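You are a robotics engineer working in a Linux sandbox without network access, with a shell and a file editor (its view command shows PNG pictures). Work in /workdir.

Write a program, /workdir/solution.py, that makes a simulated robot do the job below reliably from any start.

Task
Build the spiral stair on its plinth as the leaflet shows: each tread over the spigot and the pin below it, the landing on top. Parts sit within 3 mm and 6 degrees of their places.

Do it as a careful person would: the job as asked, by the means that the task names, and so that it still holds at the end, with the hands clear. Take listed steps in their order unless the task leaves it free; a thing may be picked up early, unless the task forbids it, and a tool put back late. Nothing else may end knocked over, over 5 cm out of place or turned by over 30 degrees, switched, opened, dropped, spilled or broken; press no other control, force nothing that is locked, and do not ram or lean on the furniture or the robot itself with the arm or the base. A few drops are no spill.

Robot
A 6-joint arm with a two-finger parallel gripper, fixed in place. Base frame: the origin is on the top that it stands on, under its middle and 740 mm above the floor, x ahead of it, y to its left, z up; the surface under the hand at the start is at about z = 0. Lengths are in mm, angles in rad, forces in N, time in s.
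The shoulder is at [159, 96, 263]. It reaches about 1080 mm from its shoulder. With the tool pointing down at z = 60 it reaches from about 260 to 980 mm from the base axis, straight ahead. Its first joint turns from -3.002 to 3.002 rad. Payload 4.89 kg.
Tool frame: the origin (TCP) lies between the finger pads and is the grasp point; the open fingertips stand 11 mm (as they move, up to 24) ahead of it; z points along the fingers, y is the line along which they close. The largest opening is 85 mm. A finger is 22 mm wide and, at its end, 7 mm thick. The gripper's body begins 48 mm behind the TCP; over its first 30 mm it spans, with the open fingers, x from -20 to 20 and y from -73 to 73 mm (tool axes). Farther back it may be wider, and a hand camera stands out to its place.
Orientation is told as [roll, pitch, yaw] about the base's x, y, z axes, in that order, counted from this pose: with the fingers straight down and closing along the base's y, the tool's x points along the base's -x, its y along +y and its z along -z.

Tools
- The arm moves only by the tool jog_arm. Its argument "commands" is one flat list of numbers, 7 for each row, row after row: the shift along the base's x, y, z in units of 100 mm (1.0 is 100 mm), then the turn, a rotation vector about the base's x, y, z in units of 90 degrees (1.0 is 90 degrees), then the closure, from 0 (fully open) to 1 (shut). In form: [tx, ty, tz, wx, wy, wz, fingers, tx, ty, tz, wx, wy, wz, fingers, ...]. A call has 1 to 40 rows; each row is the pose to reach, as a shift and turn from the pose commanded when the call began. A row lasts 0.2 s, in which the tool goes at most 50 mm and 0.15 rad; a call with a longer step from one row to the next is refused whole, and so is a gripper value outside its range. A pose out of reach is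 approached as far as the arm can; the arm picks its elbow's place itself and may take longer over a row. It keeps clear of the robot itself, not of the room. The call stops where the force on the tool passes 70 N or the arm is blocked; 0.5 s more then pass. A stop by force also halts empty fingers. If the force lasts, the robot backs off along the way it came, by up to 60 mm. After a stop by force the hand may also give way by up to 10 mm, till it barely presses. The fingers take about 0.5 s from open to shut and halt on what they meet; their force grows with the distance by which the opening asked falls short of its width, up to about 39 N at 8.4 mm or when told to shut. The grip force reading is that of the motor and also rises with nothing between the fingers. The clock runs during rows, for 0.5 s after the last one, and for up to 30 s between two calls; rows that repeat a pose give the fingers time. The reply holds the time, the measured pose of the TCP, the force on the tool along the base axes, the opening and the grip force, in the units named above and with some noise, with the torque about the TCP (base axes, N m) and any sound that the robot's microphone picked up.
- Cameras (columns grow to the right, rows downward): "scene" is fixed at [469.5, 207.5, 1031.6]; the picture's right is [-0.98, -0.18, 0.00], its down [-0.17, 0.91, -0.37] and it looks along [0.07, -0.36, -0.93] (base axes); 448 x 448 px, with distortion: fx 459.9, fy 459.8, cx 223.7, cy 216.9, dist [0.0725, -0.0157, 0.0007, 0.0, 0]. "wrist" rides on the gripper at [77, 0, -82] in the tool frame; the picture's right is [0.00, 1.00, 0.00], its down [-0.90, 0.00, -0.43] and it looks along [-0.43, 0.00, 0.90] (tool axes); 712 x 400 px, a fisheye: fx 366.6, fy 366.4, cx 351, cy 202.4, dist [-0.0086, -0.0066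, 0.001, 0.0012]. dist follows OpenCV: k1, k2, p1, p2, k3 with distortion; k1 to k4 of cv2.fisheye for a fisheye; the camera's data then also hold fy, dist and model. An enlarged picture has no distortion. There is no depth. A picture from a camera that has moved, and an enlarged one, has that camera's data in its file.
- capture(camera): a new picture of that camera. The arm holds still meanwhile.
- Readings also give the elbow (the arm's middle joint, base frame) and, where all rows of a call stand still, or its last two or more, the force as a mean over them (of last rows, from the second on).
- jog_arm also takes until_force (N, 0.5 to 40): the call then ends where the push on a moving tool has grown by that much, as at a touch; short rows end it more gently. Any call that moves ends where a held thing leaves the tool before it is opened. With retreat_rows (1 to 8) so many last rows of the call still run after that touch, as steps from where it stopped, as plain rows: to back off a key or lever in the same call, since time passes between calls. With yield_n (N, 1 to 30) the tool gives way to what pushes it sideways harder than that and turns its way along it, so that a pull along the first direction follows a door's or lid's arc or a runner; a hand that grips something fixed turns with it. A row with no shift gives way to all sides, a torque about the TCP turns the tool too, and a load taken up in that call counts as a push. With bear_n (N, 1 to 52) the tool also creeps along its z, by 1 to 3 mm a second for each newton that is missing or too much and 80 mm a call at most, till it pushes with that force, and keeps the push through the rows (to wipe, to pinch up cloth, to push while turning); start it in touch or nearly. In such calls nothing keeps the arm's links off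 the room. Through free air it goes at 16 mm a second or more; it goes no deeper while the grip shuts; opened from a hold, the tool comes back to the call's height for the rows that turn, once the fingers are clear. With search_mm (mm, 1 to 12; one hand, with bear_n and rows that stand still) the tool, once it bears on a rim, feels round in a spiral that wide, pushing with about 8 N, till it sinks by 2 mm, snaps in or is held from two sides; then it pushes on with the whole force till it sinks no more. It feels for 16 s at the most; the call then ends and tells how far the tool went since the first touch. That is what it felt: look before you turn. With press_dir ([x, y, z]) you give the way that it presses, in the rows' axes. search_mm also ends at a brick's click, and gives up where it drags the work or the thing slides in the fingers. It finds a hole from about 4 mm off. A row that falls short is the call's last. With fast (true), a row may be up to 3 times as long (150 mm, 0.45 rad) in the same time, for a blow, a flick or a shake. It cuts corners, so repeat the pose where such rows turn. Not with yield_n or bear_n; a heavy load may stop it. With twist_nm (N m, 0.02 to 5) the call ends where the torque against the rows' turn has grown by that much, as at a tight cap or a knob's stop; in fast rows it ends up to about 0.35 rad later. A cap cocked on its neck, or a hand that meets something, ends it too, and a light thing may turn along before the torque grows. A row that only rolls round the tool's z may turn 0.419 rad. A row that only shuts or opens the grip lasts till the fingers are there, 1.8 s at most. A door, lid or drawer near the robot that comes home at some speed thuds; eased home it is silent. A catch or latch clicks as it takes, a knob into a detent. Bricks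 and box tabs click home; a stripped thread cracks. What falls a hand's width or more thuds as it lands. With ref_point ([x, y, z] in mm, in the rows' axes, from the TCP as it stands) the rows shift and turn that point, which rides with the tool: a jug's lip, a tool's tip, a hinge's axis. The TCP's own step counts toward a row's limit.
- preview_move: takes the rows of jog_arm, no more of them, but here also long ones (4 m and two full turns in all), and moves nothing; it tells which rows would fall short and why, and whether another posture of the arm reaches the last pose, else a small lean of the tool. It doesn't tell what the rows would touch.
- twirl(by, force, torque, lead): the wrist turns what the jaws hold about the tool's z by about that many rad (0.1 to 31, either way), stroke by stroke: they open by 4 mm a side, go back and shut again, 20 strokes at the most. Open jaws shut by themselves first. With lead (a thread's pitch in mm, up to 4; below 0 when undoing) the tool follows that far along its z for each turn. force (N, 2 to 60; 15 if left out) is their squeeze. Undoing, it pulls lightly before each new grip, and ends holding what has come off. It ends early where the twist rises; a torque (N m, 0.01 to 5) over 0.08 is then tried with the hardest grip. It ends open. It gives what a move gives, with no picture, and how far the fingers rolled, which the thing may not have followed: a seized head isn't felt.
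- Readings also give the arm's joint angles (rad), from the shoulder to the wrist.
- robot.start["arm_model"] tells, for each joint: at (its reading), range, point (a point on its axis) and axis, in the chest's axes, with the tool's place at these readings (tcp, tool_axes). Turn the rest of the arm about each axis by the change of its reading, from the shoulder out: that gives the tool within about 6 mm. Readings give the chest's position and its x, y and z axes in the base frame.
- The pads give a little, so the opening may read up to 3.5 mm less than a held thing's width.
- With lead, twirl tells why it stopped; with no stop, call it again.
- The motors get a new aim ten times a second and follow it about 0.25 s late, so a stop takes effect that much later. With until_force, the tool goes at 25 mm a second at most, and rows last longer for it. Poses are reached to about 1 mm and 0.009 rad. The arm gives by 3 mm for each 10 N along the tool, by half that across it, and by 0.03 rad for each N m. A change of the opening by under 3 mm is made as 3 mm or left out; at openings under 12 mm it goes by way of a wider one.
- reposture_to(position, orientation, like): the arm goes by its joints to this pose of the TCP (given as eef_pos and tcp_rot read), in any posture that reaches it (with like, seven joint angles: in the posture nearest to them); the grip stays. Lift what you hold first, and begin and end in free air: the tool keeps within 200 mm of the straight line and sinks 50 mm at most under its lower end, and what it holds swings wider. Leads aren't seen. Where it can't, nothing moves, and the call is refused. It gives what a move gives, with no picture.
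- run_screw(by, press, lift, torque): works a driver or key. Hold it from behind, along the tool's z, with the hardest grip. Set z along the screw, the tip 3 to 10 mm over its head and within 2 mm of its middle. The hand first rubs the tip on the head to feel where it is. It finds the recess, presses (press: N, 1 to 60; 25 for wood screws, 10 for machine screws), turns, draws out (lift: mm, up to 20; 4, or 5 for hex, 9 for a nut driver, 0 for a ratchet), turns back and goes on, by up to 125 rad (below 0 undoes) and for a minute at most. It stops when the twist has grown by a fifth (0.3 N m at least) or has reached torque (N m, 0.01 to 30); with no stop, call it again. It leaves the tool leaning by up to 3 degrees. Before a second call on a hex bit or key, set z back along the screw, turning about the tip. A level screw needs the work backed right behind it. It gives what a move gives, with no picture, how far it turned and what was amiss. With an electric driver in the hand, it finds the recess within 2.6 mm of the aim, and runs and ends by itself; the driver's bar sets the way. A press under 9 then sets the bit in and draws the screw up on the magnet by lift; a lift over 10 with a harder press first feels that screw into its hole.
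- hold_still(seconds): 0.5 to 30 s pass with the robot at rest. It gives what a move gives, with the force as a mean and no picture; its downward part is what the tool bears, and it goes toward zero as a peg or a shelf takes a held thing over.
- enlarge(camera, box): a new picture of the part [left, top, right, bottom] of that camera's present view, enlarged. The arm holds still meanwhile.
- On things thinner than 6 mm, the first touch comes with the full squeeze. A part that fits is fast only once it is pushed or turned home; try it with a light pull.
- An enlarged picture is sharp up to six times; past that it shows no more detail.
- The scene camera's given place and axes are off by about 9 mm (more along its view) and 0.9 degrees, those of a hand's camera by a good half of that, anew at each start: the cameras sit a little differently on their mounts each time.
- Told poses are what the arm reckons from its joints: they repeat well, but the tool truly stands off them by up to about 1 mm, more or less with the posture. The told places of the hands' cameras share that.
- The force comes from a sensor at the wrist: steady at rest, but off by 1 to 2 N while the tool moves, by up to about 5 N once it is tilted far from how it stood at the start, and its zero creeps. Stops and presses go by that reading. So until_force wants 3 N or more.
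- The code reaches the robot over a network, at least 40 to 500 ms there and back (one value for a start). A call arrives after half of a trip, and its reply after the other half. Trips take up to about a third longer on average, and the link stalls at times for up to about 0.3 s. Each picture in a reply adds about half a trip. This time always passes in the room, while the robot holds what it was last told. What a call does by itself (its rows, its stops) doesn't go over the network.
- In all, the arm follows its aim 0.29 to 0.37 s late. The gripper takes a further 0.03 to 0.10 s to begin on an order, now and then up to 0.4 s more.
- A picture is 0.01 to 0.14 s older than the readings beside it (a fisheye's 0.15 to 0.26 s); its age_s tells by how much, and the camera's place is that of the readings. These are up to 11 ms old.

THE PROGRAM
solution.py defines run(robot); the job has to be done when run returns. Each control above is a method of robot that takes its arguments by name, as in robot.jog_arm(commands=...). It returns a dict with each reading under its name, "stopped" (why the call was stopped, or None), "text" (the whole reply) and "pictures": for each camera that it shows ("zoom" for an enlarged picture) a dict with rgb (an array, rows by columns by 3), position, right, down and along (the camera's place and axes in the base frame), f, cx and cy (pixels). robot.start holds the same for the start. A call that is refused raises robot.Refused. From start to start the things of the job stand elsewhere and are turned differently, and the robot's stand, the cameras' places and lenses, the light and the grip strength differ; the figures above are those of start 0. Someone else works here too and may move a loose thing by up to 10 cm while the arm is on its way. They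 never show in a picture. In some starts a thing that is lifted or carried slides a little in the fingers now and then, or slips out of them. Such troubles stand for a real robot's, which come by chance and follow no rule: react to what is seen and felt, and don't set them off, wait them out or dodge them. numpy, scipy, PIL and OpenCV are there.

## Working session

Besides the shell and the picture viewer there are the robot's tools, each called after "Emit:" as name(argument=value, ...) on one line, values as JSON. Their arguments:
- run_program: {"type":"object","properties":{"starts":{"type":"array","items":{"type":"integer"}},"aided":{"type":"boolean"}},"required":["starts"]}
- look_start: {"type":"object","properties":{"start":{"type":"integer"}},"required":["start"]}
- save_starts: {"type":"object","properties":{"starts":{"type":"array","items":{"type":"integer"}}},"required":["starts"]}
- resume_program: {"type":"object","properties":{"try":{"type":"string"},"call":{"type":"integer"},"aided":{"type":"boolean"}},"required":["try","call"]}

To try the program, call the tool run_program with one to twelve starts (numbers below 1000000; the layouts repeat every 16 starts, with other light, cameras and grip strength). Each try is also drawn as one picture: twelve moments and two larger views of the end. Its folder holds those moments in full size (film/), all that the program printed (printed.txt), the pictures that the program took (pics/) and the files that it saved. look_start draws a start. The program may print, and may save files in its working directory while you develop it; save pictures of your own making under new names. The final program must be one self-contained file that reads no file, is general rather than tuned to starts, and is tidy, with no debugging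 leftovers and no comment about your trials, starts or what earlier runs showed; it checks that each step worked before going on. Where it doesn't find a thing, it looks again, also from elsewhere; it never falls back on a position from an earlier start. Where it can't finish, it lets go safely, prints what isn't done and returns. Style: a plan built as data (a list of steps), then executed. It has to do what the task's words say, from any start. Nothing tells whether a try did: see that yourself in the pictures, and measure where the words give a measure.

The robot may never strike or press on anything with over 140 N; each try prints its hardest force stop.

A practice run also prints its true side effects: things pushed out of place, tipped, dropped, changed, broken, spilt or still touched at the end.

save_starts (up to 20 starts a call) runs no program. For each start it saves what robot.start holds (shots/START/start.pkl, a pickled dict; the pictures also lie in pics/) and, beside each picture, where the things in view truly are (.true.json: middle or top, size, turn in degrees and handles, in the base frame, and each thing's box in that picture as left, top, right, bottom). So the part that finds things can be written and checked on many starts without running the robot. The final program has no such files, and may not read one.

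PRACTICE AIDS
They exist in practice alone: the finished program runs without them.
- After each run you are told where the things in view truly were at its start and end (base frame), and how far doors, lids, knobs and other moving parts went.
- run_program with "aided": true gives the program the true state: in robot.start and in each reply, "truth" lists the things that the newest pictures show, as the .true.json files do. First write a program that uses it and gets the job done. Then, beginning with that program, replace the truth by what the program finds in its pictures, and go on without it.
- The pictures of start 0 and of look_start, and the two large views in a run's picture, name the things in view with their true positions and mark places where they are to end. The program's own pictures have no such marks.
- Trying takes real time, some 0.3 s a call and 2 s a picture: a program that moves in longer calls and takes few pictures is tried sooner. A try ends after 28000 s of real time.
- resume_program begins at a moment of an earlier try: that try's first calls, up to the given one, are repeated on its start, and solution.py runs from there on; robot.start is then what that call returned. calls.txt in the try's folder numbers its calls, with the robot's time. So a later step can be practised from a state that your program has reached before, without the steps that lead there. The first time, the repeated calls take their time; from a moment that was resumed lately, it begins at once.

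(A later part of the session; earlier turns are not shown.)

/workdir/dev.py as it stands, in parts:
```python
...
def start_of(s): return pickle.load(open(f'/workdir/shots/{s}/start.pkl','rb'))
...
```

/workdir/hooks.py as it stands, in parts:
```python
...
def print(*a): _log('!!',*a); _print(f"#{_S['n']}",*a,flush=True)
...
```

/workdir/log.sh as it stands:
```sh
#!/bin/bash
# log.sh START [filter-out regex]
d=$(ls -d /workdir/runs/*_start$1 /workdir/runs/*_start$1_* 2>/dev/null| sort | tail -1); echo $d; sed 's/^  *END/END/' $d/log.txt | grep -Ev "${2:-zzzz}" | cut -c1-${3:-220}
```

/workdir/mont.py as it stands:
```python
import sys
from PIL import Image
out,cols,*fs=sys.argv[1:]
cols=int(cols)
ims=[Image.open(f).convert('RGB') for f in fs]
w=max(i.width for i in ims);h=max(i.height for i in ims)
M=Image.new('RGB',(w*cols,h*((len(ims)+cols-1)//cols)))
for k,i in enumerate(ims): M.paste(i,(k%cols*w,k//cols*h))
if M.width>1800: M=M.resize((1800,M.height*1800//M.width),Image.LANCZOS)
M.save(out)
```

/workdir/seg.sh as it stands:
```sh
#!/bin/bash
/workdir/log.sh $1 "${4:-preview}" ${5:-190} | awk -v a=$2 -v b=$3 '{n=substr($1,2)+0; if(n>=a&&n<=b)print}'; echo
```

Emit:
run_program(starts=[1,2,3,4,6,7,8,9,10,12,13,14], aided=true)

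```text
start 1: the program ran to its end; ended at 487 s after 267 calls; force stops 0; side effects: none; picture: runs/016_start1/film.png
truly, at the start (base frame, mm): stair plinth middle [493.0, -247.0, 17.0], turned -180.0 degrees; stair tread middle [825.0, -171.0, 46.0], turned 107.0 degrees; stair tread middle [696.0, -187.0, 46.0], turned -96.0 degrees; stair tread middle [805.0, -321.0, 46.0], turned -132.0 degrees; stair tread middle [324.0, -180.0, 46.0], turned -86.0 degrees; stair tread middle [203.0, -177.0, 46.0], turned -93.0 degrees; stair landing middle [260.0, -328.0, 52.0], turned 165.0 degrees; landing board middle [265.0, -251.0, 4.0], turned 179.0 degrees; leaflet middle [512.0, -505.0, 133.0], turned -180.0 degrees
truly, at the end (base frame, mm): stair plinth middle [493.0, -247.0, 17.0], turned -180.0 degrees; stair tread middle [479.0, -279.0, 132.0], turned -114.0 degrees; stair tread middle [461.0, -232.0, 84.0], turned 156.0 degrees; stair tread middle [460.0, -259.0, 108.0], turned -159.0 degrees; stair tread middle [481.0, -214.0, 60.0], turned 111.0 degrees; stair tread middle [507.0, -279.0, 156.0], turned -69.0 degrees; stair landing middle [533.0, -244.0, 186.0], turned -24.0 degrees; leaflet middle [512.0, -505.0, 133.0], turned -180.0 degrees; landing board middle [265.0, -251.0, 4.0], turned 179.0 degrees; tread board middle [755.0, -260.0, 4.0], turned 180.0 degrees
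#38 fit tread 1: the tread is no longer where it was
#170 fit tread 5: the tread has left the fingers
#267 The stair is built.
#267 END built 6 calls 267 real 532 cpu 59

start 2: the program ran to its end; ended at 427 s after 196 calls; force stops 0; side effects: none; picture: runs/016_start2/film.png
truly, at the start (base frame, mm): stair plinth middle [510.0, -240.0, 17.0], turned 180.0 degrees; stair tread middle [870.0, -165.0, 46.0], turned 40.0 degrees; stair tread middle [670.0, -126.0, 38.0], turned -122.0 degrees; stair tread middle [783.0, -343.0, 46.0], turned -4.0 degrees; stair tread middle [332.0, -213.0, 46.0], turned -21.0 degrees; stair tread middle [202.0, -188.0, 46.0], turned -92.0 degrees; stair landing middle [187.0, -397.0, 52.0], turned 172.0 degrees; landing board middle [265.0, -260.0, 4.0], turned 180.0 degrees; lime spindle blank middle [50.0, -563.0, 23.0], turned 101.0 degrees; leaflet middle [523.0, -507.0, 133.0], turned 179.0 degrees; cherry spindle blank middle [-35.0, -555.0, 18.0], turned 84.0 degrees
truly, at the end (base frame, mm): stair plinth middle [510.0, -240.0, 17.0], turned -180.0 degrees; stair tread middle [477.0, -253.0, 108.0], turned -160.0 degrees; stair tread middle [478.0, -225.0, 84.0], turned 155.0 degrees; stair tread middle [760.0, -439.0, 24.0], turned -76.0 degrees; stair tread middle [498.0, -207.0, 60.0], turned 110.0 degrees; stair tread middle [495.0, -273.0, 132.0], turned -115.0 degrees; stair landing middle [187.0, -397.0, 52.0], turned 172.0 degrees; leaflet middle [521.0, -512.0, 133.0], turned 178.0 degrees; tread board middle [755.0, -260.0, 4.0], turned -180.0 degrees; pear bowl blank middle [965.0, -580.0, 21.0], turned 99.0 degrees
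#91 fit tread 3: the tread has left the fingers
#140 fit tread 4: stopped in row 6: the held thing left the tool; the commanded pose is now the measured one
#168 fit tread 5: no tread can be gripped where it lies
#184 fit tread 5: no tread can be gripped where it lies
#195 fit tread 5: no tread can be gripped where it lies
#196 Not done: fit tread 5; fit the landing; check the stair
#196 END built 4 calls 196 real 501 cpu 92

start 3: the program ran to its end; ended at 366 s after 192 calls; force stops 0; side effects: none; picture: runs/016_start3/film.png
truly, at the start (base frame, mm): stair plinth middle [304.0, -542.0, 17.0], turned -90.0 degrees; stair tread middle [230.0, -212.0, 46.0], turned 154.0 degrees; stair tread middle [129.0, -375.0, 38.0], turned -88.0 degrees; stair tread middle [352.0, -248.0, 46.0], turned -91.0 degrees; stair tread middle [237.0, -727.0, 46.0], turned 5.0 degrees; stair tread middle [237.0, -848.0, 46.0], turned -2.0 degrees; stair landing middle [380.0, -863.0, 52.0], turned 12.0 degrees; tread board middle [292.0, -295.0, 4.0], turned -89.0 degrees; leaflet middle [562.0, -579.0, 133.0], turned -90.0 degrees; pear bowl blank middle [630.0, -85.0, 21.0], turned -171.0 degrees
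truly, at the end (base frame, mm): stair plinth middle [304.0, -542.0, 17.0], turned -90.0 degrees; stair tread middle [336.0, -556.0, 132.0], turned -25.0 degrees; stair tread middle [337.0, -529.0, 156.0], turned 20.0 degrees; stair tread middle [289.0, -574.0, 84.0], turned -115.0 degrees; stair tread middle [271.0, -554.0, 60.0], turned -160.0 degrees; stair tread middle [316.0, -575.0, 108.0], turned -69.0 degrees; stair landing middle [301.0, -501.0, 186.0], turned 65.0 degrees; leaflet middle [562.0, -579.0, 133.0], turned -90.0 degrees; landing board middle [310.0, -785.0, 4.0], turned -90.0 degrees; tread board middle [292.0, -295.0, 4.0], turned -89.0 degrees
#192 The stair is built.
#192 END built 6 calls 192 real 434 cpu 47

start 4: the program ran to its end; ended at 420 s after 240 calls; force stops 0; side effects: none; picture: runs/016_start4/film.png
truly, at the start (base frame, mm): stair plinth middle [255.0, -528.0, 17.0], turned 177.0 degrees; stair tread middle [266.0, -223.0, 46.0], turned -42.0 degrees; stair tread middle [149.0, -368.0, 38.0], turned -92.0 degrees; stair tread middle [421.0, -232.0, 46.0], turned -65.0 degrees; stair tread middle [233.0, -725.0, 46.0], turned 1.0 degrees; stair tread middle [224.0, -846.0, 46.0], turned -6.0 degrees; stair landing middle [377.0, -753.0, 52.0], turned 169.0 degrees; tread board middle [310.0, -295.0, 4.0], turned -90.0 degrees; leaflet middle [561.0, -577.0, 133.0], turned -90.0 degrees
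truly, at the end (base frame, mm): stair plinth middle [255.0, -528.0, 17.0], turned 177.0 degrees; stair tread middle [221.0, -539.0, 108.0], turned -163.0 degrees; stair tread middle [266.0, -562.0, 156.0], turned -73.0 degrees; stair tread middle [239.0, -560.0, 132.0], turned -118.0 degrees; stair tread middle [245.0, -494.0, 60.0], turned 107.0 degrees; stair tread middle [224.0, -511.0, 84.0], turned 152.0 degrees; stair landing middle [295.0, -529.0, 186.0], turned -28.0 degrees; leaflet middle [561.0, -577.0, 133.0], turned -90.0 degrees; tread board middle [310.0, -295.0, 4.0], turned -90.0 degrees; landing board middle [301.0, -789.0, 4.0], turned -94.0 degrees
#93 fit tread 3: the tread has left the fingers
#154 fit tread 5: the tread has left the fingers
#194 fit the landing: stopped in row 5: the held thing left the tool; the commanded pose is now the measured one
#207 fit the landing: the landing has left the fingers
#240 The stair is built.
#240 END built 6 calls 240 real 477 cpu 59

start 6: the program ran to its end; ended at 363 s after 195 calls; force stops 0; side effects: none; picture: runs/016_start6/film.png
truly, at the start (base frame, mm): stair plinth middle [261.0, -543.0, 17.0], turned -79.0 degrees; stair tread middle [249.0, -183.0, 46.0], turned 98.0 degrees; stair tread middle [229.0, -357.0, 46.0], turned -8.0 degrees; stair tread middle [368.0, -328.0, 46.0], turned 165.0 degrees; stair tread middle [231.0, -742.0, 46.0], turned 1.0 degrees; stair tread middle [223.0, -863.0, 46.0], turned -6.0 degrees; stair landing middle [359.0, -840.0, 52.0], turned -178.0 degrees; pear bowl blank middle [630.0, -85.0, 21.0], turned -171.0 degrees; leaflet middle [550.0, -540.0, 133.0], turned -90.0 degrees; tread board middle [304.0, -301.0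, 4.0], turned -92.0 degrees; oak bowl blank middle [615.0, 35.0, 17.0], turned -126.0 degrees
truly, at the end (base frame, mm): stair plinth middle [261.0, -543.0, 17.0], turned -79.0 degrees; stair tread middle [292.0, -525.0, 156.0], turned 29.0 degrees; stair tread middle [230.0, -561.0, 60.0], turned -149.0 degrees; stair tread middle [279.0, -573.0, 108.0], turned -60.0 degrees; stair tread middle [252.0, -577.0, 84.0], turned -104.0 degrees; stair tread middle [295.0, -552.0, 132.0], turned -15.0 degrees; stair landing middle [254.0, -503.0, 186.0], turned 74.0 degrees; leaflet middle [550.0, -540.0, 133.0], turned -90.0 degrees; tread board middle [304.0, -301.0, 4.0], turned -92.0 degrees; landing board middle [299.0, -805.0, 4.0], turned -94.0 degrees
#79 fit tread 2: the tread did not go over the spigot
#189 check the stair: part 6 is not seen within 3 mm and 6 degrees of its place
#195 The stair is built.
#195 END built 6 calls 195 real 431 cpu 45

start 7: the program ran to its end; ended at 381 s after 196 calls; force stops 0; side effects: none; picture: runs/016_start7/film.png
truly, at the start (base frame, mm): stair plinth middle [503.0, -263.0, 17.0], turned 171.0 degrees; stair tread middle [720.0, -191.0, 46.0], turned 169.0 degrees; stair tread middle [716.0, -4.0, 38.0], turned 174.0 degrees; stair tread middle [848.0, -175.0, 46.0], turned -5.0 degrees; stair tread middle [323.0, -187.0, 46.0], turned -85.0 degrees; stair tread middle [202.0, -188.0, 46.0], turned -92.0 degrees; stair landing middle [184.0, -328.0, 52.0], turned -167.0 degrees; leaflet middle [502.0, -510.0, 133.0], turned 180.0 degrees; landing board middle [265.0, -260.0, 4.0], turned 180.0 degrees; lime spindle blank middle [50.0, -563.0, 23.0], turned 101.0 degrees
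truly, at the end (base frame, mm): stair plinth middle [503.0, -263.0, 17.0], turned 171.0 degrees; stair tread middle [474.0, -243.0, 84.0], turned 146.0 degrees; stair tread middle [469.0, -270.0, 108.0], turned -169.0 degrees; stair tread middle [485.0, -292.0, 132.0], turned -124.0 degrees; stair tread middle [497.0, -228.0, 60.0], turned 101.0 degrees; stair tread middle [512.0, -298.0, 156.0], turned -79.0 degrees; stair landing middle [544.0, -267.0, 186.0], turned -34.0 degrees; leaflet middle [502.0, -510.0, 133.0], turned 180.0 degrees; landing board middle [265.0, -260.0, 4.0], turned 180.0 degrees; tread board middle [755.0, -260.0, 4.0], turned 180.0 degrees
#134 fit tread 5: the fingers did not get round the tread
#139 fit tread 5: the tread is no longer where it was
#196 The stair is built.
#196 END built 6 calls 196 real 412 cpu 41

start 8: the program ran to its end; ended at 440 s after 193 calls; force stops 0; side effects: none; picture: runs/016_start8/film.png
truly, at the start (base frame, mm): stair plinth middle [323.0, -535.0, 17.0], turned -84.0 degrees; stair tread middle [237.0, -233.0, 46.0], turned 0.0 degrees; stair tread middle [237.0, -354.0, 46.0], turned -6.0 degrees; stair tread middle [373.0, -345.0, 46.0], turned -122.0 degrees; stair tread middle [218.0, -719.0, 46.0], turned 111.0 degrees; stair tread middle [237.0, -848.0, 46.0], turned -2.0 degrees; stair landing middle [371.0, -858.0, 52.0], turned 175.0 degrees; tread board middle [310.0, -295.0, 4.0], turned -90.0 degrees; leaflet middle [556.0, -582.0, 133.0], turned -90.0 degrees
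truly, at the end (base frame, mm): stair plinth middle [323.0, -535.0, 17.0], turned -84.0 degrees; stair tread middle [355.0, -521.0, 156.0], turned 25.0 degrees; stair tread middle [311.0, -569.0, 84.0], turned -110.0 degrees; stair tread middle [291.0, -551.0, 60.0], turned -155.0 degrees; stair tread middle [338.0, -568.0, 108.0], turned -65.0 degrees; stair tread middle [356.0, -548.0, 132.0], turned -20.0 degrees; stair landing middle [318.0, -496.0, 186.0], turned 70.0 degrees; leaflet middle [556.0, -582.0, 133.0], turned -90.0 degrees; landing board middle [310.0, -785.0, 4.0], turned -90.0 degrees; tread board middle [310.0, -295.0, 4.0], turned -90.0 degrees
#69 fit tread 2: stopped in row 8: the held thing left the tool; the commanded pose is now the measured one
#193 The stair is built.
#193 END built 6 calls 193 real 474 cpu 49

start 9: the program ran to its end; ended at 781 s after 423 calls; force stops 0; side effects: none; picture: runs/016_start9/film.png
truly, at the start (base frame, mm): stair plinth middle [519.0, -287.0, 17.0], turned 179.0 degrees; stair tread middle [817.0, -237.0, 46.0], turned -90.0 degrees; stair tread middle [701.0, -178.0, 46.0], turned 71.0 degrees; stair tread middle [735.0, -389.0, 46.0], turned -90.0 degrees; stair tread middle [331.0, -229.0, 46.0], turned 25.0 degrees; stair tread middle [202.0, -237.0, 46.0], turned -92.0 degrees; stair landing middle [224.0, -415.0, 52.0], turned -86.0 degrees; lime spindle blank middle [50.0, -613.0, 23.0], turned 101.0 degrees; cherry spindle blank middle [-35.0, -605.0, 18.0], turned 84.0 degrees; leaflet middle [510.0, -550.0, 133.0], turned 180.0 degrees; landing board middle [265.0, -310.0, 4.0], turned 180.0 degrees; walnut spindle blank middle [-110.0, -590.0, 21.0],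 turned 92.0 degrees
truly, at the end (base frame, mm): stair plinth middle [519.0, -287.0, 17.0], turned 179.0 degrees; stair tread middle [504.0, -319.0, 132.0], turned -116.0 degrees; stair tread middle [487.0, -272.0, 84.0], turned 154.0 degrees; stair tread middle [486.0, -299.0, 108.0], turned -161.0 degrees; stair tread middle [507.0, -253.0, 60.0], turned 109.0 degrees; stair tread middle [531.0, -321.0, 156.0], turned -71.0 degrees; stair landing middle [559.0, -287.0, 186.0], turned -26.0 degrees; leaflet middle [510.0, -550.0, 133.0], turned 180.0 degrees; tread board middle [755.0, -310.0, 4.0], turned -180.0 degrees; landing board middle [265.0, -310.0, 4.0], turned 180.0 degrees
#108 fit tread 4: the tread is no longer where it was
#211 fit the landing: the landing has left the fingers
#223 fit the landing: the fingers did not get round the landing
#346 fit the landing: setting the part down and taking it anew did not help
#359 fit the landing: the landing slid as it was lifted
#372 fit the landing: the landing has left the fingers
#423 The stair is built.
#423 END built 6 calls 423 real 757 cpu 107

start 10: the program ran to its end; ended at 393 s after 622 calls; force stops 0; side effects: none; picture: runs/016_start10/film.png
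truly, at the start (base frame, mm): stair plinth middle [168.0, 604.0, 17.0], turned 53.0 degrees; stair tread middle [39.0, 262.0, 46.0], turned -19.0 degrees; stair tread middle [82.0, 418.0, 46.0], turned 129.0 degrees; stair tread middle [-164.0, 446.0, 46.0], turned 147.0 degrees; stair tread middle [400.0, 646.0, 46.0], turned -55.0 degrees; stair tread middle [432.0, 768.0, 46.0], turned 133.0 degrees; stair landing middle [332.0, 865.0, 52.0], turned -75.0 degrees
truly, at the end (base frame, mm): stair plinth middle [168.0, 604.0, 17.0], turned 53.0 degrees; stair tread middle [39.0, 262.0, 46.0], turned -19.0 degrees; stair tread middle [202.0, 594.0, 60.0], turned -17.0 degrees; stair tread middle [151.0, 635.0, 132.0], turned 118.0 degrees; stair tread middle [199.0, 621.0, 84.0], turned 28.0 degrees; stair tread middle [178.0, 638.0, 108.0], turned 73.0 degrees; stair landing middle [332.0, 865.0, 52.0], turned -75.0 degrees; tread board middle [-11.0, 428.0, 4.0], turned 45.0 degrees; leaflet middle [-7.0, 771.0, 133.0], turned 45.0 degrees; pear bowl blank middle [-385.0, 506.0, 21.0], turned -36.0 degrees
#317 fit tread 5: no tread can be gripped where it lies
#463 fit tread 5: no tread can be gripped where it lies
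#621 fit tread 5: no tread can be gripped where it lies
#622 Not done: fit tread 5; fit the landing; check the stair
#622 END built 4 calls 622 real 542 cpu 70

start 12: the program ran to its end; ended at 500 s after 256 calls; force stops 0; side effects: none; picture: runs/016_start12/film.png
truly, at the start (base frame, mm): stair plinth middle [501.0, -323.0, 17.0], turned 178.0 degrees; stair tread middle [828.0, -149.0, 43.0], turned 136.0 degrees; stair tread middle [696.0, -237.0, 46.0], turned -96.0 degrees; stair tread middle [750.0, -372.0, 46.0], turned -176.0 degrees; stair tread middle [307.0, -227.0, 46.0], turned 89.0 degrees; stair tread middle [202.0, -237.0, 46.0], turned -92.0 degrees; stair landing middle [261.0, -387.0, 52.0], turned 166.0 degrees; tread board middle [755.0, -310.0, 4.0], turned 180.0 degrees
truly, at the end (base frame, mm): stair plinth middle [501.0, -323.0, 17.0], turned 178.0 degrees; stair tread middle [485.0, -354.0, 132.0], turned -117.0 degrees; stair tread middle [469.0, -307.0, 84.0], turned 153.0 degrees; stair tread middle [467.0, -333.0, 108.0], turned -162.0 degrees; stair tread middle [490.0, -289.0, 60.0], turned 108.0 degrees; stair tread middle [512.0, -356.0, 156.0], turned -72.0 degrees; stair landing middle [540.0, -322.0, 186.0], turned -27.0 degrees; leaflet middle [494.0, -555.0, 133.0], turned 179.0 degrees; landing board middle [265.0, -310.0, 4.0], turned 180.0 degrees; tread board middle [755.0, -310.0, 4.0], turned 180.0 degrees
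#40 fit tread 1: the tread is no longer where it was
#149 fit tread 5: stopped in row 12: the held thing left the tool; the commanded pose is now the measured one
#165 fit tread 5: stopped in row 4: the held thing left the tool; the commanded pose is now the measured one
#200 fit tread 5: the tread has left the fingers
#256 The stair is built.
#256 END built 6 calls 256 real 507 cpu 50

start 13: the program ran to its end; ended at 390 s after 175 calls; force stops 0; side effects: none; picture: runs/016_start13/film.png
truly, at the start (base frame, mm): stair plinth middle [582.0, -169.0, 17.0], turned -43.0 degrees; stair tread middle [278.0, 1.0, 46.0], turned 78.0 degrees; stair tread middle [399.0, -99.0, 46.0], turned 42.0 degrees; stair tread middle [415.0, 81.0, 46.0], turned -85.0 degrees; stair tread middle [682.0, -346.0, 46.0], turned 50.0 degrees; stair tread middle [768.0, -432.0, 46.0], turned 43.0 degrees; stair landing middle [888.0, -293.0, 52.0], turned -119.0 degrees; tread board middle [405.0, -6.0, 4.0], turned -42.0 degrees; leaflet middle [771.0, 7.0, 133.0], turned -45.0 degrees; pear bowl blank middle [506.0, 385.0, 21.0], turned -126.0 degrees
truly, at the end (base frame, mm): stair plinth middle [582.0, -169.0, 17.0], turned -43.0 degrees; stair tread middle [596.0, -136.0, 156.0], turned 66.0 degrees; stair tread middle [568.0, -202.0, 60.0], turned -113.0 degrees; stair tread middle [614.0, -183.0, 108.0], turned -23.0 degrees; stair tread middle [594.0, -202.0, 84.0], turned -68.0 degrees; stair tread middle [615.0, -156.0, 132.0], turned 22.0 degrees; stair landing middle [552.0, -142.0, 186.0], turned 111.0 degrees; leaflet middle [771.0, 7.0, 133.0], turned -45.0 degrees; tread board middle [405.0, -6.0, 4.0], turned -42.0 degrees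; landing board middle [774.0, -336.0, 4.0], turned -45.0 degrees
#175 The stair is built.
#175 END built 6 calls 175 real 441 cpu 40

start 14: the program ran to its end; ended at 509 s after 257 calls; force stops 0; side effects: none; picture: runs/016_start14/film.png
truly, at the start (base frame, mm): stair plinth middle [516.0, -322.0, 17.0], turned -173.0 degrees; stair tread middle [819.0, -205.0, 46.0], turned -4.0 degrees; stair tread middle [696.0, -237.0, 46.0], turned -96.0 degrees; stair tread middle [845.0, -433.0, 46.0], turned -52.0 degrees; stair tread middle [323.0, -237.0, 46.0], turned -85.0 degrees; stair tread middle [202.0, -237.0, 46.0], turned -92.0 degrees; stair landing middle [235.0, -414.0, 52.0], turned 180.0 degrees; tread board middle [755.0, -310.0, 4.0], turned 180.0 degrees; landing board middle [265.0, -310.0, 4.0], turned 180.0 degrees; leaflet middle [510.0, -550.0, 133.0], turned 180.0 degrees
truly, at the end (base frame, mm): stair plinth middle [516.0, -322.0, 17.0], turned -173.0 degrees; stair tread middle [485.0, -339.0, 108.0], turned -153.0 degrees; stair tread middle [500.0, -291.0, 60.0], turned 117.0 degrees; stair tread middle [505.0, -357.0, 132.0], turned -108.0 degrees; stair tread middle [483.0, -312.0, 84.0], turned 162.0 degrees; stair tread middle [532.0, -355.0, 156.0], turned -63.0 degrees; stair landing middle [555.0, -317.0, 186.0], turned -18.0 degrees; leaflet middle [510.0, -550.0, 133.0], turned 180.0 degrees; landing board middle [265.0, -310.0, 4.0], turned 180.0 degrees; tread board middle [755.0, -310.0, 4.0], turned 180.0 degrees
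#42 fit tread 1: the tread is no longer where it was
#167 fit tread 5: the tread has left the fingers
#183 fit tread 5: stopped in row 12: the held thing left the tool; the commanded pose is now the measured one
#257 The stair is built.
#257 END built 6 calls 257 real 561 cpu 72
```

```bash
cd /workdir; ./seg.sh 2 128 170 'preview|landing share' 180; ./log.sh 10 'TRUE|fit[0-9]|jog|measure' 150 | awk '{k=$2 $3; if($2=="preview:"){c++; last=$0} else {if(c)print "   ", c, "previews; last:", last; c=0; print}}' | head -50; ./seg.sh 10 150 317 'TRUE|fit[0-9]|jog|measure' 150 | grep preview | sed 's/^#[0-9]* *//; s/[0-9]\+/N/g' | sort | uniq -c | sort -rn | head
```

```text
#131 approach [202.9 -152.8 8.3] yaw -91.9 lean 0.5 grip w12 cost 7.6 [0.6 0.6 52.7] yaw 45.0 lean 156.0 cpu 2.9
#132   fit049 tread share 0.89 n 450 [203.0 -152.5 7.9] yaw -91.9 lean 0.1 moved 0.5 cpu 0.2
#134   jog 273.6 [204.1, -153.5, 60.9] F [0.1, 0.9, 0.7] w 28.5 []
#135   fit050 tread share 0.81 n 429 [203.1 -152.4 7.6] yaw -91.8 lean 0.4 moved 0.3 cpu 0.2
#136   TRUE [('landing board', (265.0, -260.0, 4.0), -180.0, 0)]
#138   fit051 tread share 0.83 n 401 [226.0 -176.9 102.6] yaw -91.7 lean 0.2 moved 1.4 cpu 0.1
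#138 measure_held off [-0.9 -1.1 -0.1] [-0.3  0.5  0.2] w 12.1 cpu 0.2
#138 pick  cpu 3.5
#140   jog 282.3 [283.2, -160.0, 155.9] F [0.3, 0.2, 0.7] w 0.0 ['stopped in row 6: the held thing left the tool; the commanded pose is now the measured one']
#140 !! fit tread 4: stopped in row 6: the held thing left the tool; the commanded pose is now the measured one
#145   fit053 tread share 0.90 n 445 [227.5 -188.9 8.0] yaw -74.1 lean 0.7 moved 70.3 cpu 0.2
#145 find_parts  cpu 1.4
#147 approach [227.5 -188.9 8.0] yaw -74.1 lean 0.7 grip w30 cost 1.8 [-4.0 -1.1 31.5] yaw 15.0 lean 164.0 cpu 0.2
#148   fit054 tread share 0.85 n 418 [227.6 -188.5 7.5] yaw -74.0 lean 0.2 moved 0.6 cpu 0.2
#150   jog 301.6 [225.4, -184.6, 39.1] F [0.4, 0.0, 1.0] w 45.9 []
#151   fit055 tread share 0.77 n 394 [228.2 -188.5 7.6] yaw -74.2 lean 0.9 moved 0.6 cpu 0.3
#154   fit056 tread share 0.80 n 363 [239.2 -207.8 106.4] yaw -73.7 lean 0.1 moved 0.7 cpu 0.1
#154 measure_held off [-0.4 -0.5  0.4] [0.  0.4 0.2] w 29.4 cpu 0.2
#154 pick  cpu 0.9
#158   fit057 tread share 0.89 n 368 [391.4 -250.5 172.8] yaw -115.1 lean 0.7 moved 0.4 cpu 0.1
#158 measure_held off [-0.4 -0.1  0.3] [ 0.6  0.3 -0. ] w 29.4 cpu 0.2
#159   fit058 tread share 0.89 n 358 [510.0 -240.6 69.7] yaw -159.8 lean 0.1 moved 0.4 cpu 0.1
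#159 measure_seat [510.0 -240.6 93.7] yaw -114.8 lean 0.0 cpu 0.4
#161   jog 327.3 [511.1, -237.2, 142.0] F [-0.6, 0.5, -0.6] w 29.4 []
#162   fit059 tread share 0.84 n 370 [510.2 -240.6 110.1] yaw -114.9 lean 2.4 moved 0.8 cpu 0.1
#162 measure_held off [-1.  -0.4 -0.1] [-0.2  2.9 -0. ] w 29.4 cpu 0.2
#164   jog 333.1 [511.2, -236.0, 125.0] F [-1.1, 2.3, 8.5] w 29.4 []
#168   fit060 tread share 0.88 n 411 [510.1 -241.1 93.6] yaw -114.9 lean 0.3 moved 0.6 cpu 0.2
#168 set_on_stair  cpu 0.4
#168 !! fit tread 5: no tread can be gripped where it lies

/workdir/runs/016_start10
#7 find_plinth  cpu 2.6
#20 calibrate [ 3.3  2.4 -4.1] [-0.5  0.1 -0.2] plinth [168.3 604.3 0.0] yaw -37.7 lean 0.0 leaflet [-4.4 770.7 0.0] yaw 134.8 lean 0.0 cpu 5.4
    19 previews; last: #54   preview: (row 21: the arm would meet the robot's body; short by 16.0 mm and 0.052 rad; another posture of the arm reaches the last pose)
#59 find_parts  cpu 13.2
#61 approach [104.9 388.9 8.3] yaw 128.4 lean 0.4 grip w30 cost 1.0 [-3.0 0.0 29.7] yaw -0.0 lean 180.0 cpu 1.0
#68 pick  cpu 3.2
#82 set_on_stair  cpu 0.5
#84 approach [379.9 675.2 9.3] yaw -55.9 lean 0.3 grip w30 cost 1.0 [-3.0 0.0 29.7] yaw -0.0 lean 180.0 cpu 0.5
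#91 pick  cpu 1.3
#104 set_on_stair  cpu 0.5
#107 approach [455.0 740.5 8.3] yaw 132.6 lean 0.3 grip w30 cost 1.1 [-3.0 -0.4 29.7] yaw 8.0 lean 180.0 cpu 0.7
#114 pick  cpu 2.4
#127 set_on_stair  cpu 0.5
#129 approach [-134.6 426.9 8.2] yaw 146.6 lean 0.6 grip w30 cost 1.0 [-3.0 0.0 29.7] yaw -0.0 lean 180.0 cpu 0.3
#136 pick  cpu 2.1
#149 set_on_stair  cpu 1.5
    168 previews; last: #317   preview: (row 28: the arm would meet the robot's body; short by 17.0 mm and 0.175 rad; another posture of the arm reaches the last pose)
#317 !! fit tread 5: no tread can be gripped where it lies
    16 previews; last: #339   preview: (row 25: the arm would meet the robot's body; short by 21.0 mm and 0.017 rad; another posture of the arm reaches the last pose)
#343 find_parts  cpu 2.0
    120 previews; last: #463   preview: (row 3: the arm would meet the robot's body; short by 13.0 mm and 0.0 rad; another posture of the arm reaches the last pose)
#463 !! fit tread 5: no tread can be gripped where it lies
    16 previews; last: #485   preview: (row 25: the arm would meet the robot's body; short by 21.0 mm and 0.017 rad; another posture of the arm reaches the last pose)
#489 find_parts  cpu 2.1
    132 previews; last: #621   preview: (row 31: the arm would meet the robot's body; short by 12.0 mm and 0.227 rad; another posture of the arm reaches the last pose)
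#621 !! fit tread 5: no tread can be gripped where it lies
#622 !! Not done: fit tread 5; fit the landing; check the stair
#622 !! END built 4 calls 622 real 542 cpu 70
    168 preview: (row N: the arm would meet the robot's body; short by N.N mm and N.N rad; another posture of the arm reaches the last pose)
```

```bash
cd /workdir && ./seg.sh 9 205 423 'preview|TRUE|fit[0-9]|measure_|find_parts|pick |jog.*\[\]' 130;  ./seg.sh 6 70 90 'preview|TRUE' 130; ./seg.sh 6 186 195 'preview|TRUE' 130
```

```text
#205 approach [203.1 -381.3 7.4] yaw -86.3 lean 0.5 grip w14 cost 0.0 [0.9 0.2 53.3] yaw 15.0 lean 172.0 cpu 2.4
#211   jog 355.1 [208.1, -393.0, 162.4] F [0.1, 1.0, -0.1] w 0.0 ['stopped in row 10: the held thing left the tool; the commanded 
#211 !! fit the landing: the landing has left the fingers
#219 approach [133.1 -409.4 14.3] yaw -22.9 lean 89.8 grip w30 cost 5.3 [9.0 15.6 -4.4] yaw -120.0 lean 60.0 cpu 3.4
#222   jog 384.9 [136.8, -405.6, 34.5] F [0.8, 1.2, -0.6] w 46.1 ['stopped in row 17: the force on the tool changed by as much as 
#223 !! fit the landing: the fingers did not get round the landing
#227 approach [132.9 -409.5 15.1] yaw -23.1 lean 90.0 grip w30 cost 6.2 [9.2 16.0 -5.2] yaw 60.0 lean 75.0 cpu 1.3
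#244 park  cpu 0.9
#246 approach [718.9 -26.9 13.0] yaw -109.2 lean 89.9 grip w30 cost 5.0 [4.4 16.3 -1.6] yaw 75.0 lean 75.0 cpu 3.0
#261 park  cpu 0.5
#263 approach [718.6 -26.6 13.4] yaw -108.5 lean 89.9 grip w30 cost 5.0 [4.4 16.3 -1.6] yaw 75.0 lean 75.0 cpu 1.4
#278 park  cpu 0.5
#280 approach [718.4 -27.5 12.9] yaw -109.1 lean 89.9 grip w30 cost 5.0 [4.4 16.3 -1.6] yaw 75.0 lean 75.0 cpu 1.4
#295 park  cpu 0.6
#297 approach [718.0 -27.6 13.2] yaw -109.1 lean 89.9 grip w30 cost 5.8 [9.6 16.7 -2.3] yaw 60.0 lean 75.0 cpu 1.4
#312 park  cpu 0.7
#314 approach [717.8 -26.9 13.4] yaw -108.9 lean 89.9 grip w30 cost 5.6 [4.6 17.3 -4.4] yaw 75.0 lean 60.0 cpu 1.5
#329 park  cpu 0.7
#331 approach [718.4 -27.1 13.0] yaw -109.0 lean 89.9 grip w30 cost 5.0 [4.4 16.3 -1.6] yaw 75.0 lean 75.0 cpu 1.5
#346 park  cpu 0.7
#346 !! fit the landing: setting the part down and taking it anew did not help
#349 approach [717.9 -27.3 13.2] yaw -109.1 lean 89.9 grip w30 cost 5.8 [9.6 16.7 -2.3] yaw 60.0 lean 75.0 cpu 1.6
#355   jog 640.8 [729.4, -45.4, 105.4] F [0.0, 1.2, 0.3] w 19.7 ['stopped in row 8: the held thing left the tool; the commanded po
#357   jog 647.1 [722.3, -34.7, 51.6] F [0.0, 1.4, 1.9] w 0.0 ['stopped in row 21: the force on the tool changed by as much as was
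#359 !! fit the landing: the landing slid as it was lifted
#366 approach [706.4 -54.1 12.3] yaw -101.6 lean 89.8 grip w30 cost 5.0 [4.4 16.3 -1.6] yaw 75.0 lean 75.0 cpu 1.7
#372   jog 678.3 [729.0, -50.7, 130.0] F [-0.1, 1.6, 0.3] w 0.0 ['stopped in row 10: the held thing left the tool; the commanded p
#372 !! fit the landing: the landing has left the fingers
#380 approach [736.2 -57.3 12.8] yaw -88.0 lean 89.7 grip w14 cost 2.5 [4.0 14.9 60.7] yaw 75.0 lean 140.0 cpu 0.7
#396 park  cpu 0.4
#398 approach [685.7 -74.0 0.6] yaw 90.3 lean 0.3 grip w14 cost 0.0 [0.0 0.0 53.4] yaw 15.0 lean 180.0 cpu 0.3
#418 set_on_stair  cpu 0.3
#423 check_stair  cpu 3.0
#423 !! The stair is built.
#423 !! END built 6 calls 423 real 757 cpu 107

#72   fit030 tread share 0.81 n 336 [347.4 -567.2 126.2] yaw -103.6 lean 0.4 moved 0.7 cpu 0.2
#72 measure_held off [ 0.5  0.1 -0.1] [-0.4  0.1  0.6] w 29.9 cpu 0.2
#73   fit031 tread share 0.97 n 380 [260.3 -544.3 21.8] yaw -148.6 lean 0.2 moved 0.4 cpu 0.1
#73 measure_seat [260.3 -544.3 45.8] yaw -103.6 lean 0.0 cpu 0.4
#75   jog 142.5 [259.9, -542.0, 93.1] F [0.0, 0.5, -0.9] w 29.9 []
#76   fit032 tread share 0.82 n 336 [259.7 -546.1 62.6] yaw -103.6 lean 0.0 moved 0.1 cpu 0.1
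#76 measure_held off [ 0.5  0.2 -0.2] [-0.4  0.1  0.5] w 29.9 cpu 0.2
#78   jog 146.4 [259.8, -542.5, 87.8] F [-0.2, 0.6, 1.4] w 29.9 ['stopped in row 9: the force on the tool changed by as much as wa
#79 !! fit tread 2: the tread did not go over the spigot
#81   fit033 tread share 0.81 n 327 [260.4 -545.0 117.4] yaw -103.5 lean 3.1 moved 0.7 cpu 0.1
#81 measure_held off [-0.2  0.1  0.1] [-0.4  3.3  0.7] w 29.9 cpu 0.1
#84   fit034 tread share 0.82 n 327 [316.5 -588.8 125.8] yaw -103.5 lean 0.2 moved 0.0 cpu 0.1
#84 measure_held off [-0.2  0.1  0.1] [-0.4  3.3  0.7] w 29.9 cpu 0.2
#85   fit035 tread share 0.89 n 425 [259.9 -543.8 22.0] yaw -148.6 lean 0.2 moved 0.6 cpu 0.1
#85 measure_seat [259.9 -543.8 46.0] yaw -103.6 lean 0.0 cpu 0.4
#87   jog 158.6 [261.1, -538.3, 92.4] F [0.4, 0.6, -0.9] w 29.9 []
#88   fit036 tread share 0.81 n 327 [260.7 -543.2 62.9] yaw -103.5 lean 0.3 moved 0.2 cpu 0.1
#88 measure_held off [-0.2  0.2 -0.1] [-0.3  3.3  0.6] w 29.9 cpu 0.2
#90   jog 164.1 [261.1, -537.9, 75.9] F [0.8, 1.3, 1.1] w 29.9 ['stopped in row 14: the force on the tool changed by as much as wa

#188   fit069 stair share 0.72 n 1595 [261.4 -545.2 -0.6] yaw -169.6 lean 1.1 moved 104.4 cpu 2.3
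#189   fit070 tread share 0.93 n 121 [260.8 -543.7 21.3] yaw -148.7 lean 0.0 moved 1.7 cpu 0.1
#189   fit071 tread share 0.83 n 131 [261.0 -543.4 45.4] yaw -103.9 lean 0.2 moved 2.0 cpu 0.1
#189   fit072 tread share 0.74 n 137 [261.1 -543.3 69.3] yaw -59.1 lean 0.2 moved 2.0 cpu 0.1
#189   fit073 tread share 0.86 n 136 [261.4 -542.7 93.4] yaw -15.0 lean 0.0 moved 2.5 cpu 0.1
#189   fit074 tread share 0.77 n 175 [261.5 -542.6 117.5] yaw 30.1 lean 0.1 moved 2.7 cpu 0.1
#189   fit075 landing share 0.88 n 560 [260.8 -542.2 141.2] yaw 74.7 lean 0.3 moved 3.1 cpu 0.1
#189 !! check the stair: part 6 is not seen within 3 mm and 6 degrees of its place
#194   fit076 stair share 0.72 n 1887 [259.9 -544.9 0.7] yaw -169.9 lean 0.8 moved 105.3 cpu 2.2
#195   fit077 tread share 0.98 n 122 [260.3 -544.2 22.8] yaw -148.5 lean 0.2 moved 0.8 cpu 0.1
#195   fit078 tread share 0.93 n 158 [260.8 -544.1 46.8] yaw -104.0 lean 0.2 moved 1.2 cpu 0.1
#195   fit079 tread share 0.76 n 175 [260.9 -543.8 70.6] yaw -59.2 lean 0.3 moved 1.4 cpu 0.1
#195   fit080 tread share 0.92 n 188 [261.0 -543.4 94.9] yaw -14.7 lean 0.1 moved 1.9 cpu 0.1
#195   fit081 tread share 0.93 n 180 [261.0 -543.9 118.8] yaw 30.4 lean 0.2 moved 1.5 cpu 0.1
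#195   fit082 landing share 0.85 n 531 [261.4 -543.1 142.4] yaw 74.4 lean 0.3 moved 2.3 cpu 0.1
#195 check_stair  cpu 3.4
#195 !! The stair is built.
#195 !! END built 6 calls 195 real 431 cpu 45
```

```bash
cd /workdir && grep -h approach runs/01[0-2]_start10/log.txt runs/01[0-2]_start10/printed.txt 2>/dev/null| cut -c1-170; ls runs/016_start10/film | tr '\n' ' '; python mont.py /tmp/m.png 3 shots/10/pics/000_scene.png $(ls runs/016_start10/film/* | tail -2) $(ls runs/016_start2/film/* | tail -2) $(ls runs/016_start2/fit*.jpg | tail -1); python - <<'E'
from dev import *
for s in (0,10,11,13,26):
    st=start_of(s); print(s,st['chest position'],st['arm_model']['point'][0],st['chest axes'][0])
E
```

```text
#310 approach [105.0 389.7 8.2] yaw 128.5 lean 0.1 grip w30 cost 0.0 [-3.0 0.0 29.7] yaw -0.0 lean 180.0 cpu 0.8
#362 approach [378.8 675.8 8.4] yaw -55.9 lean 0.4 grip w30 cost 0.0 [-3.0 0.0 29.7] yaw -0.0 lean 180.0 cpu 0.4
#390 approach [455.7 741.6 8.4] yaw 132.6 lean 0.0 grip w30 cost 0.1 [-3.0 -0.4 29.7] yaw 8.0 lean 180.0 cpu 0.9
#417 approach [-135.3 426.7 7.8] yaw 146.7 lean 0.6 grip w30 cost 0.0 [-3.0 0.0 29.7] yaw -0.0 lean 180.0 cpu 0.2
#445 approach [5.2 273.1 8.5] yaw -19.3 lean 0.4 grip w30 cost 0.3 [-5.0 0.0 29.2] yaw -0.0 lean 172.0 cpu 0.2
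#473 approach [306.5 894.6 8.6] yaw -75.1 lean 0.2 grip w14 cost 0.3 [0.9 0.2 53.3] yaw 15.0 lean 172.0 cpu 0.3
00_0s.png 01_20s.png 02_40s.png 03_69s.png 04_94s.png 05_119s.png 06_152s.png 07_180s.png 08_226s.png 09_278s.png 10_324s.png 11_393s.png 0 [-0.2, -0.1, 263.1] [60.0, 0.0, 0.0] [1.0, 0.0, 0.0]
10 [-0.1, 0.1, 263.2] [60.0, 0.0, 0.0] [1.0, 0.0002, 0.0]
11 [-0.0, 0.1, 263.0] [60.0, 0.0, 0.0] [1.0, 0.0004, 0.0]
13 [0.1, 0.1, 263.0] [60.0, 0.0, 0.0] [1.0, 0.0, 0.0]
26 [0.2, 0.1, 263.0] [60.0, 0.0, 0.0] [1.0, 0.0, 0.0]
```

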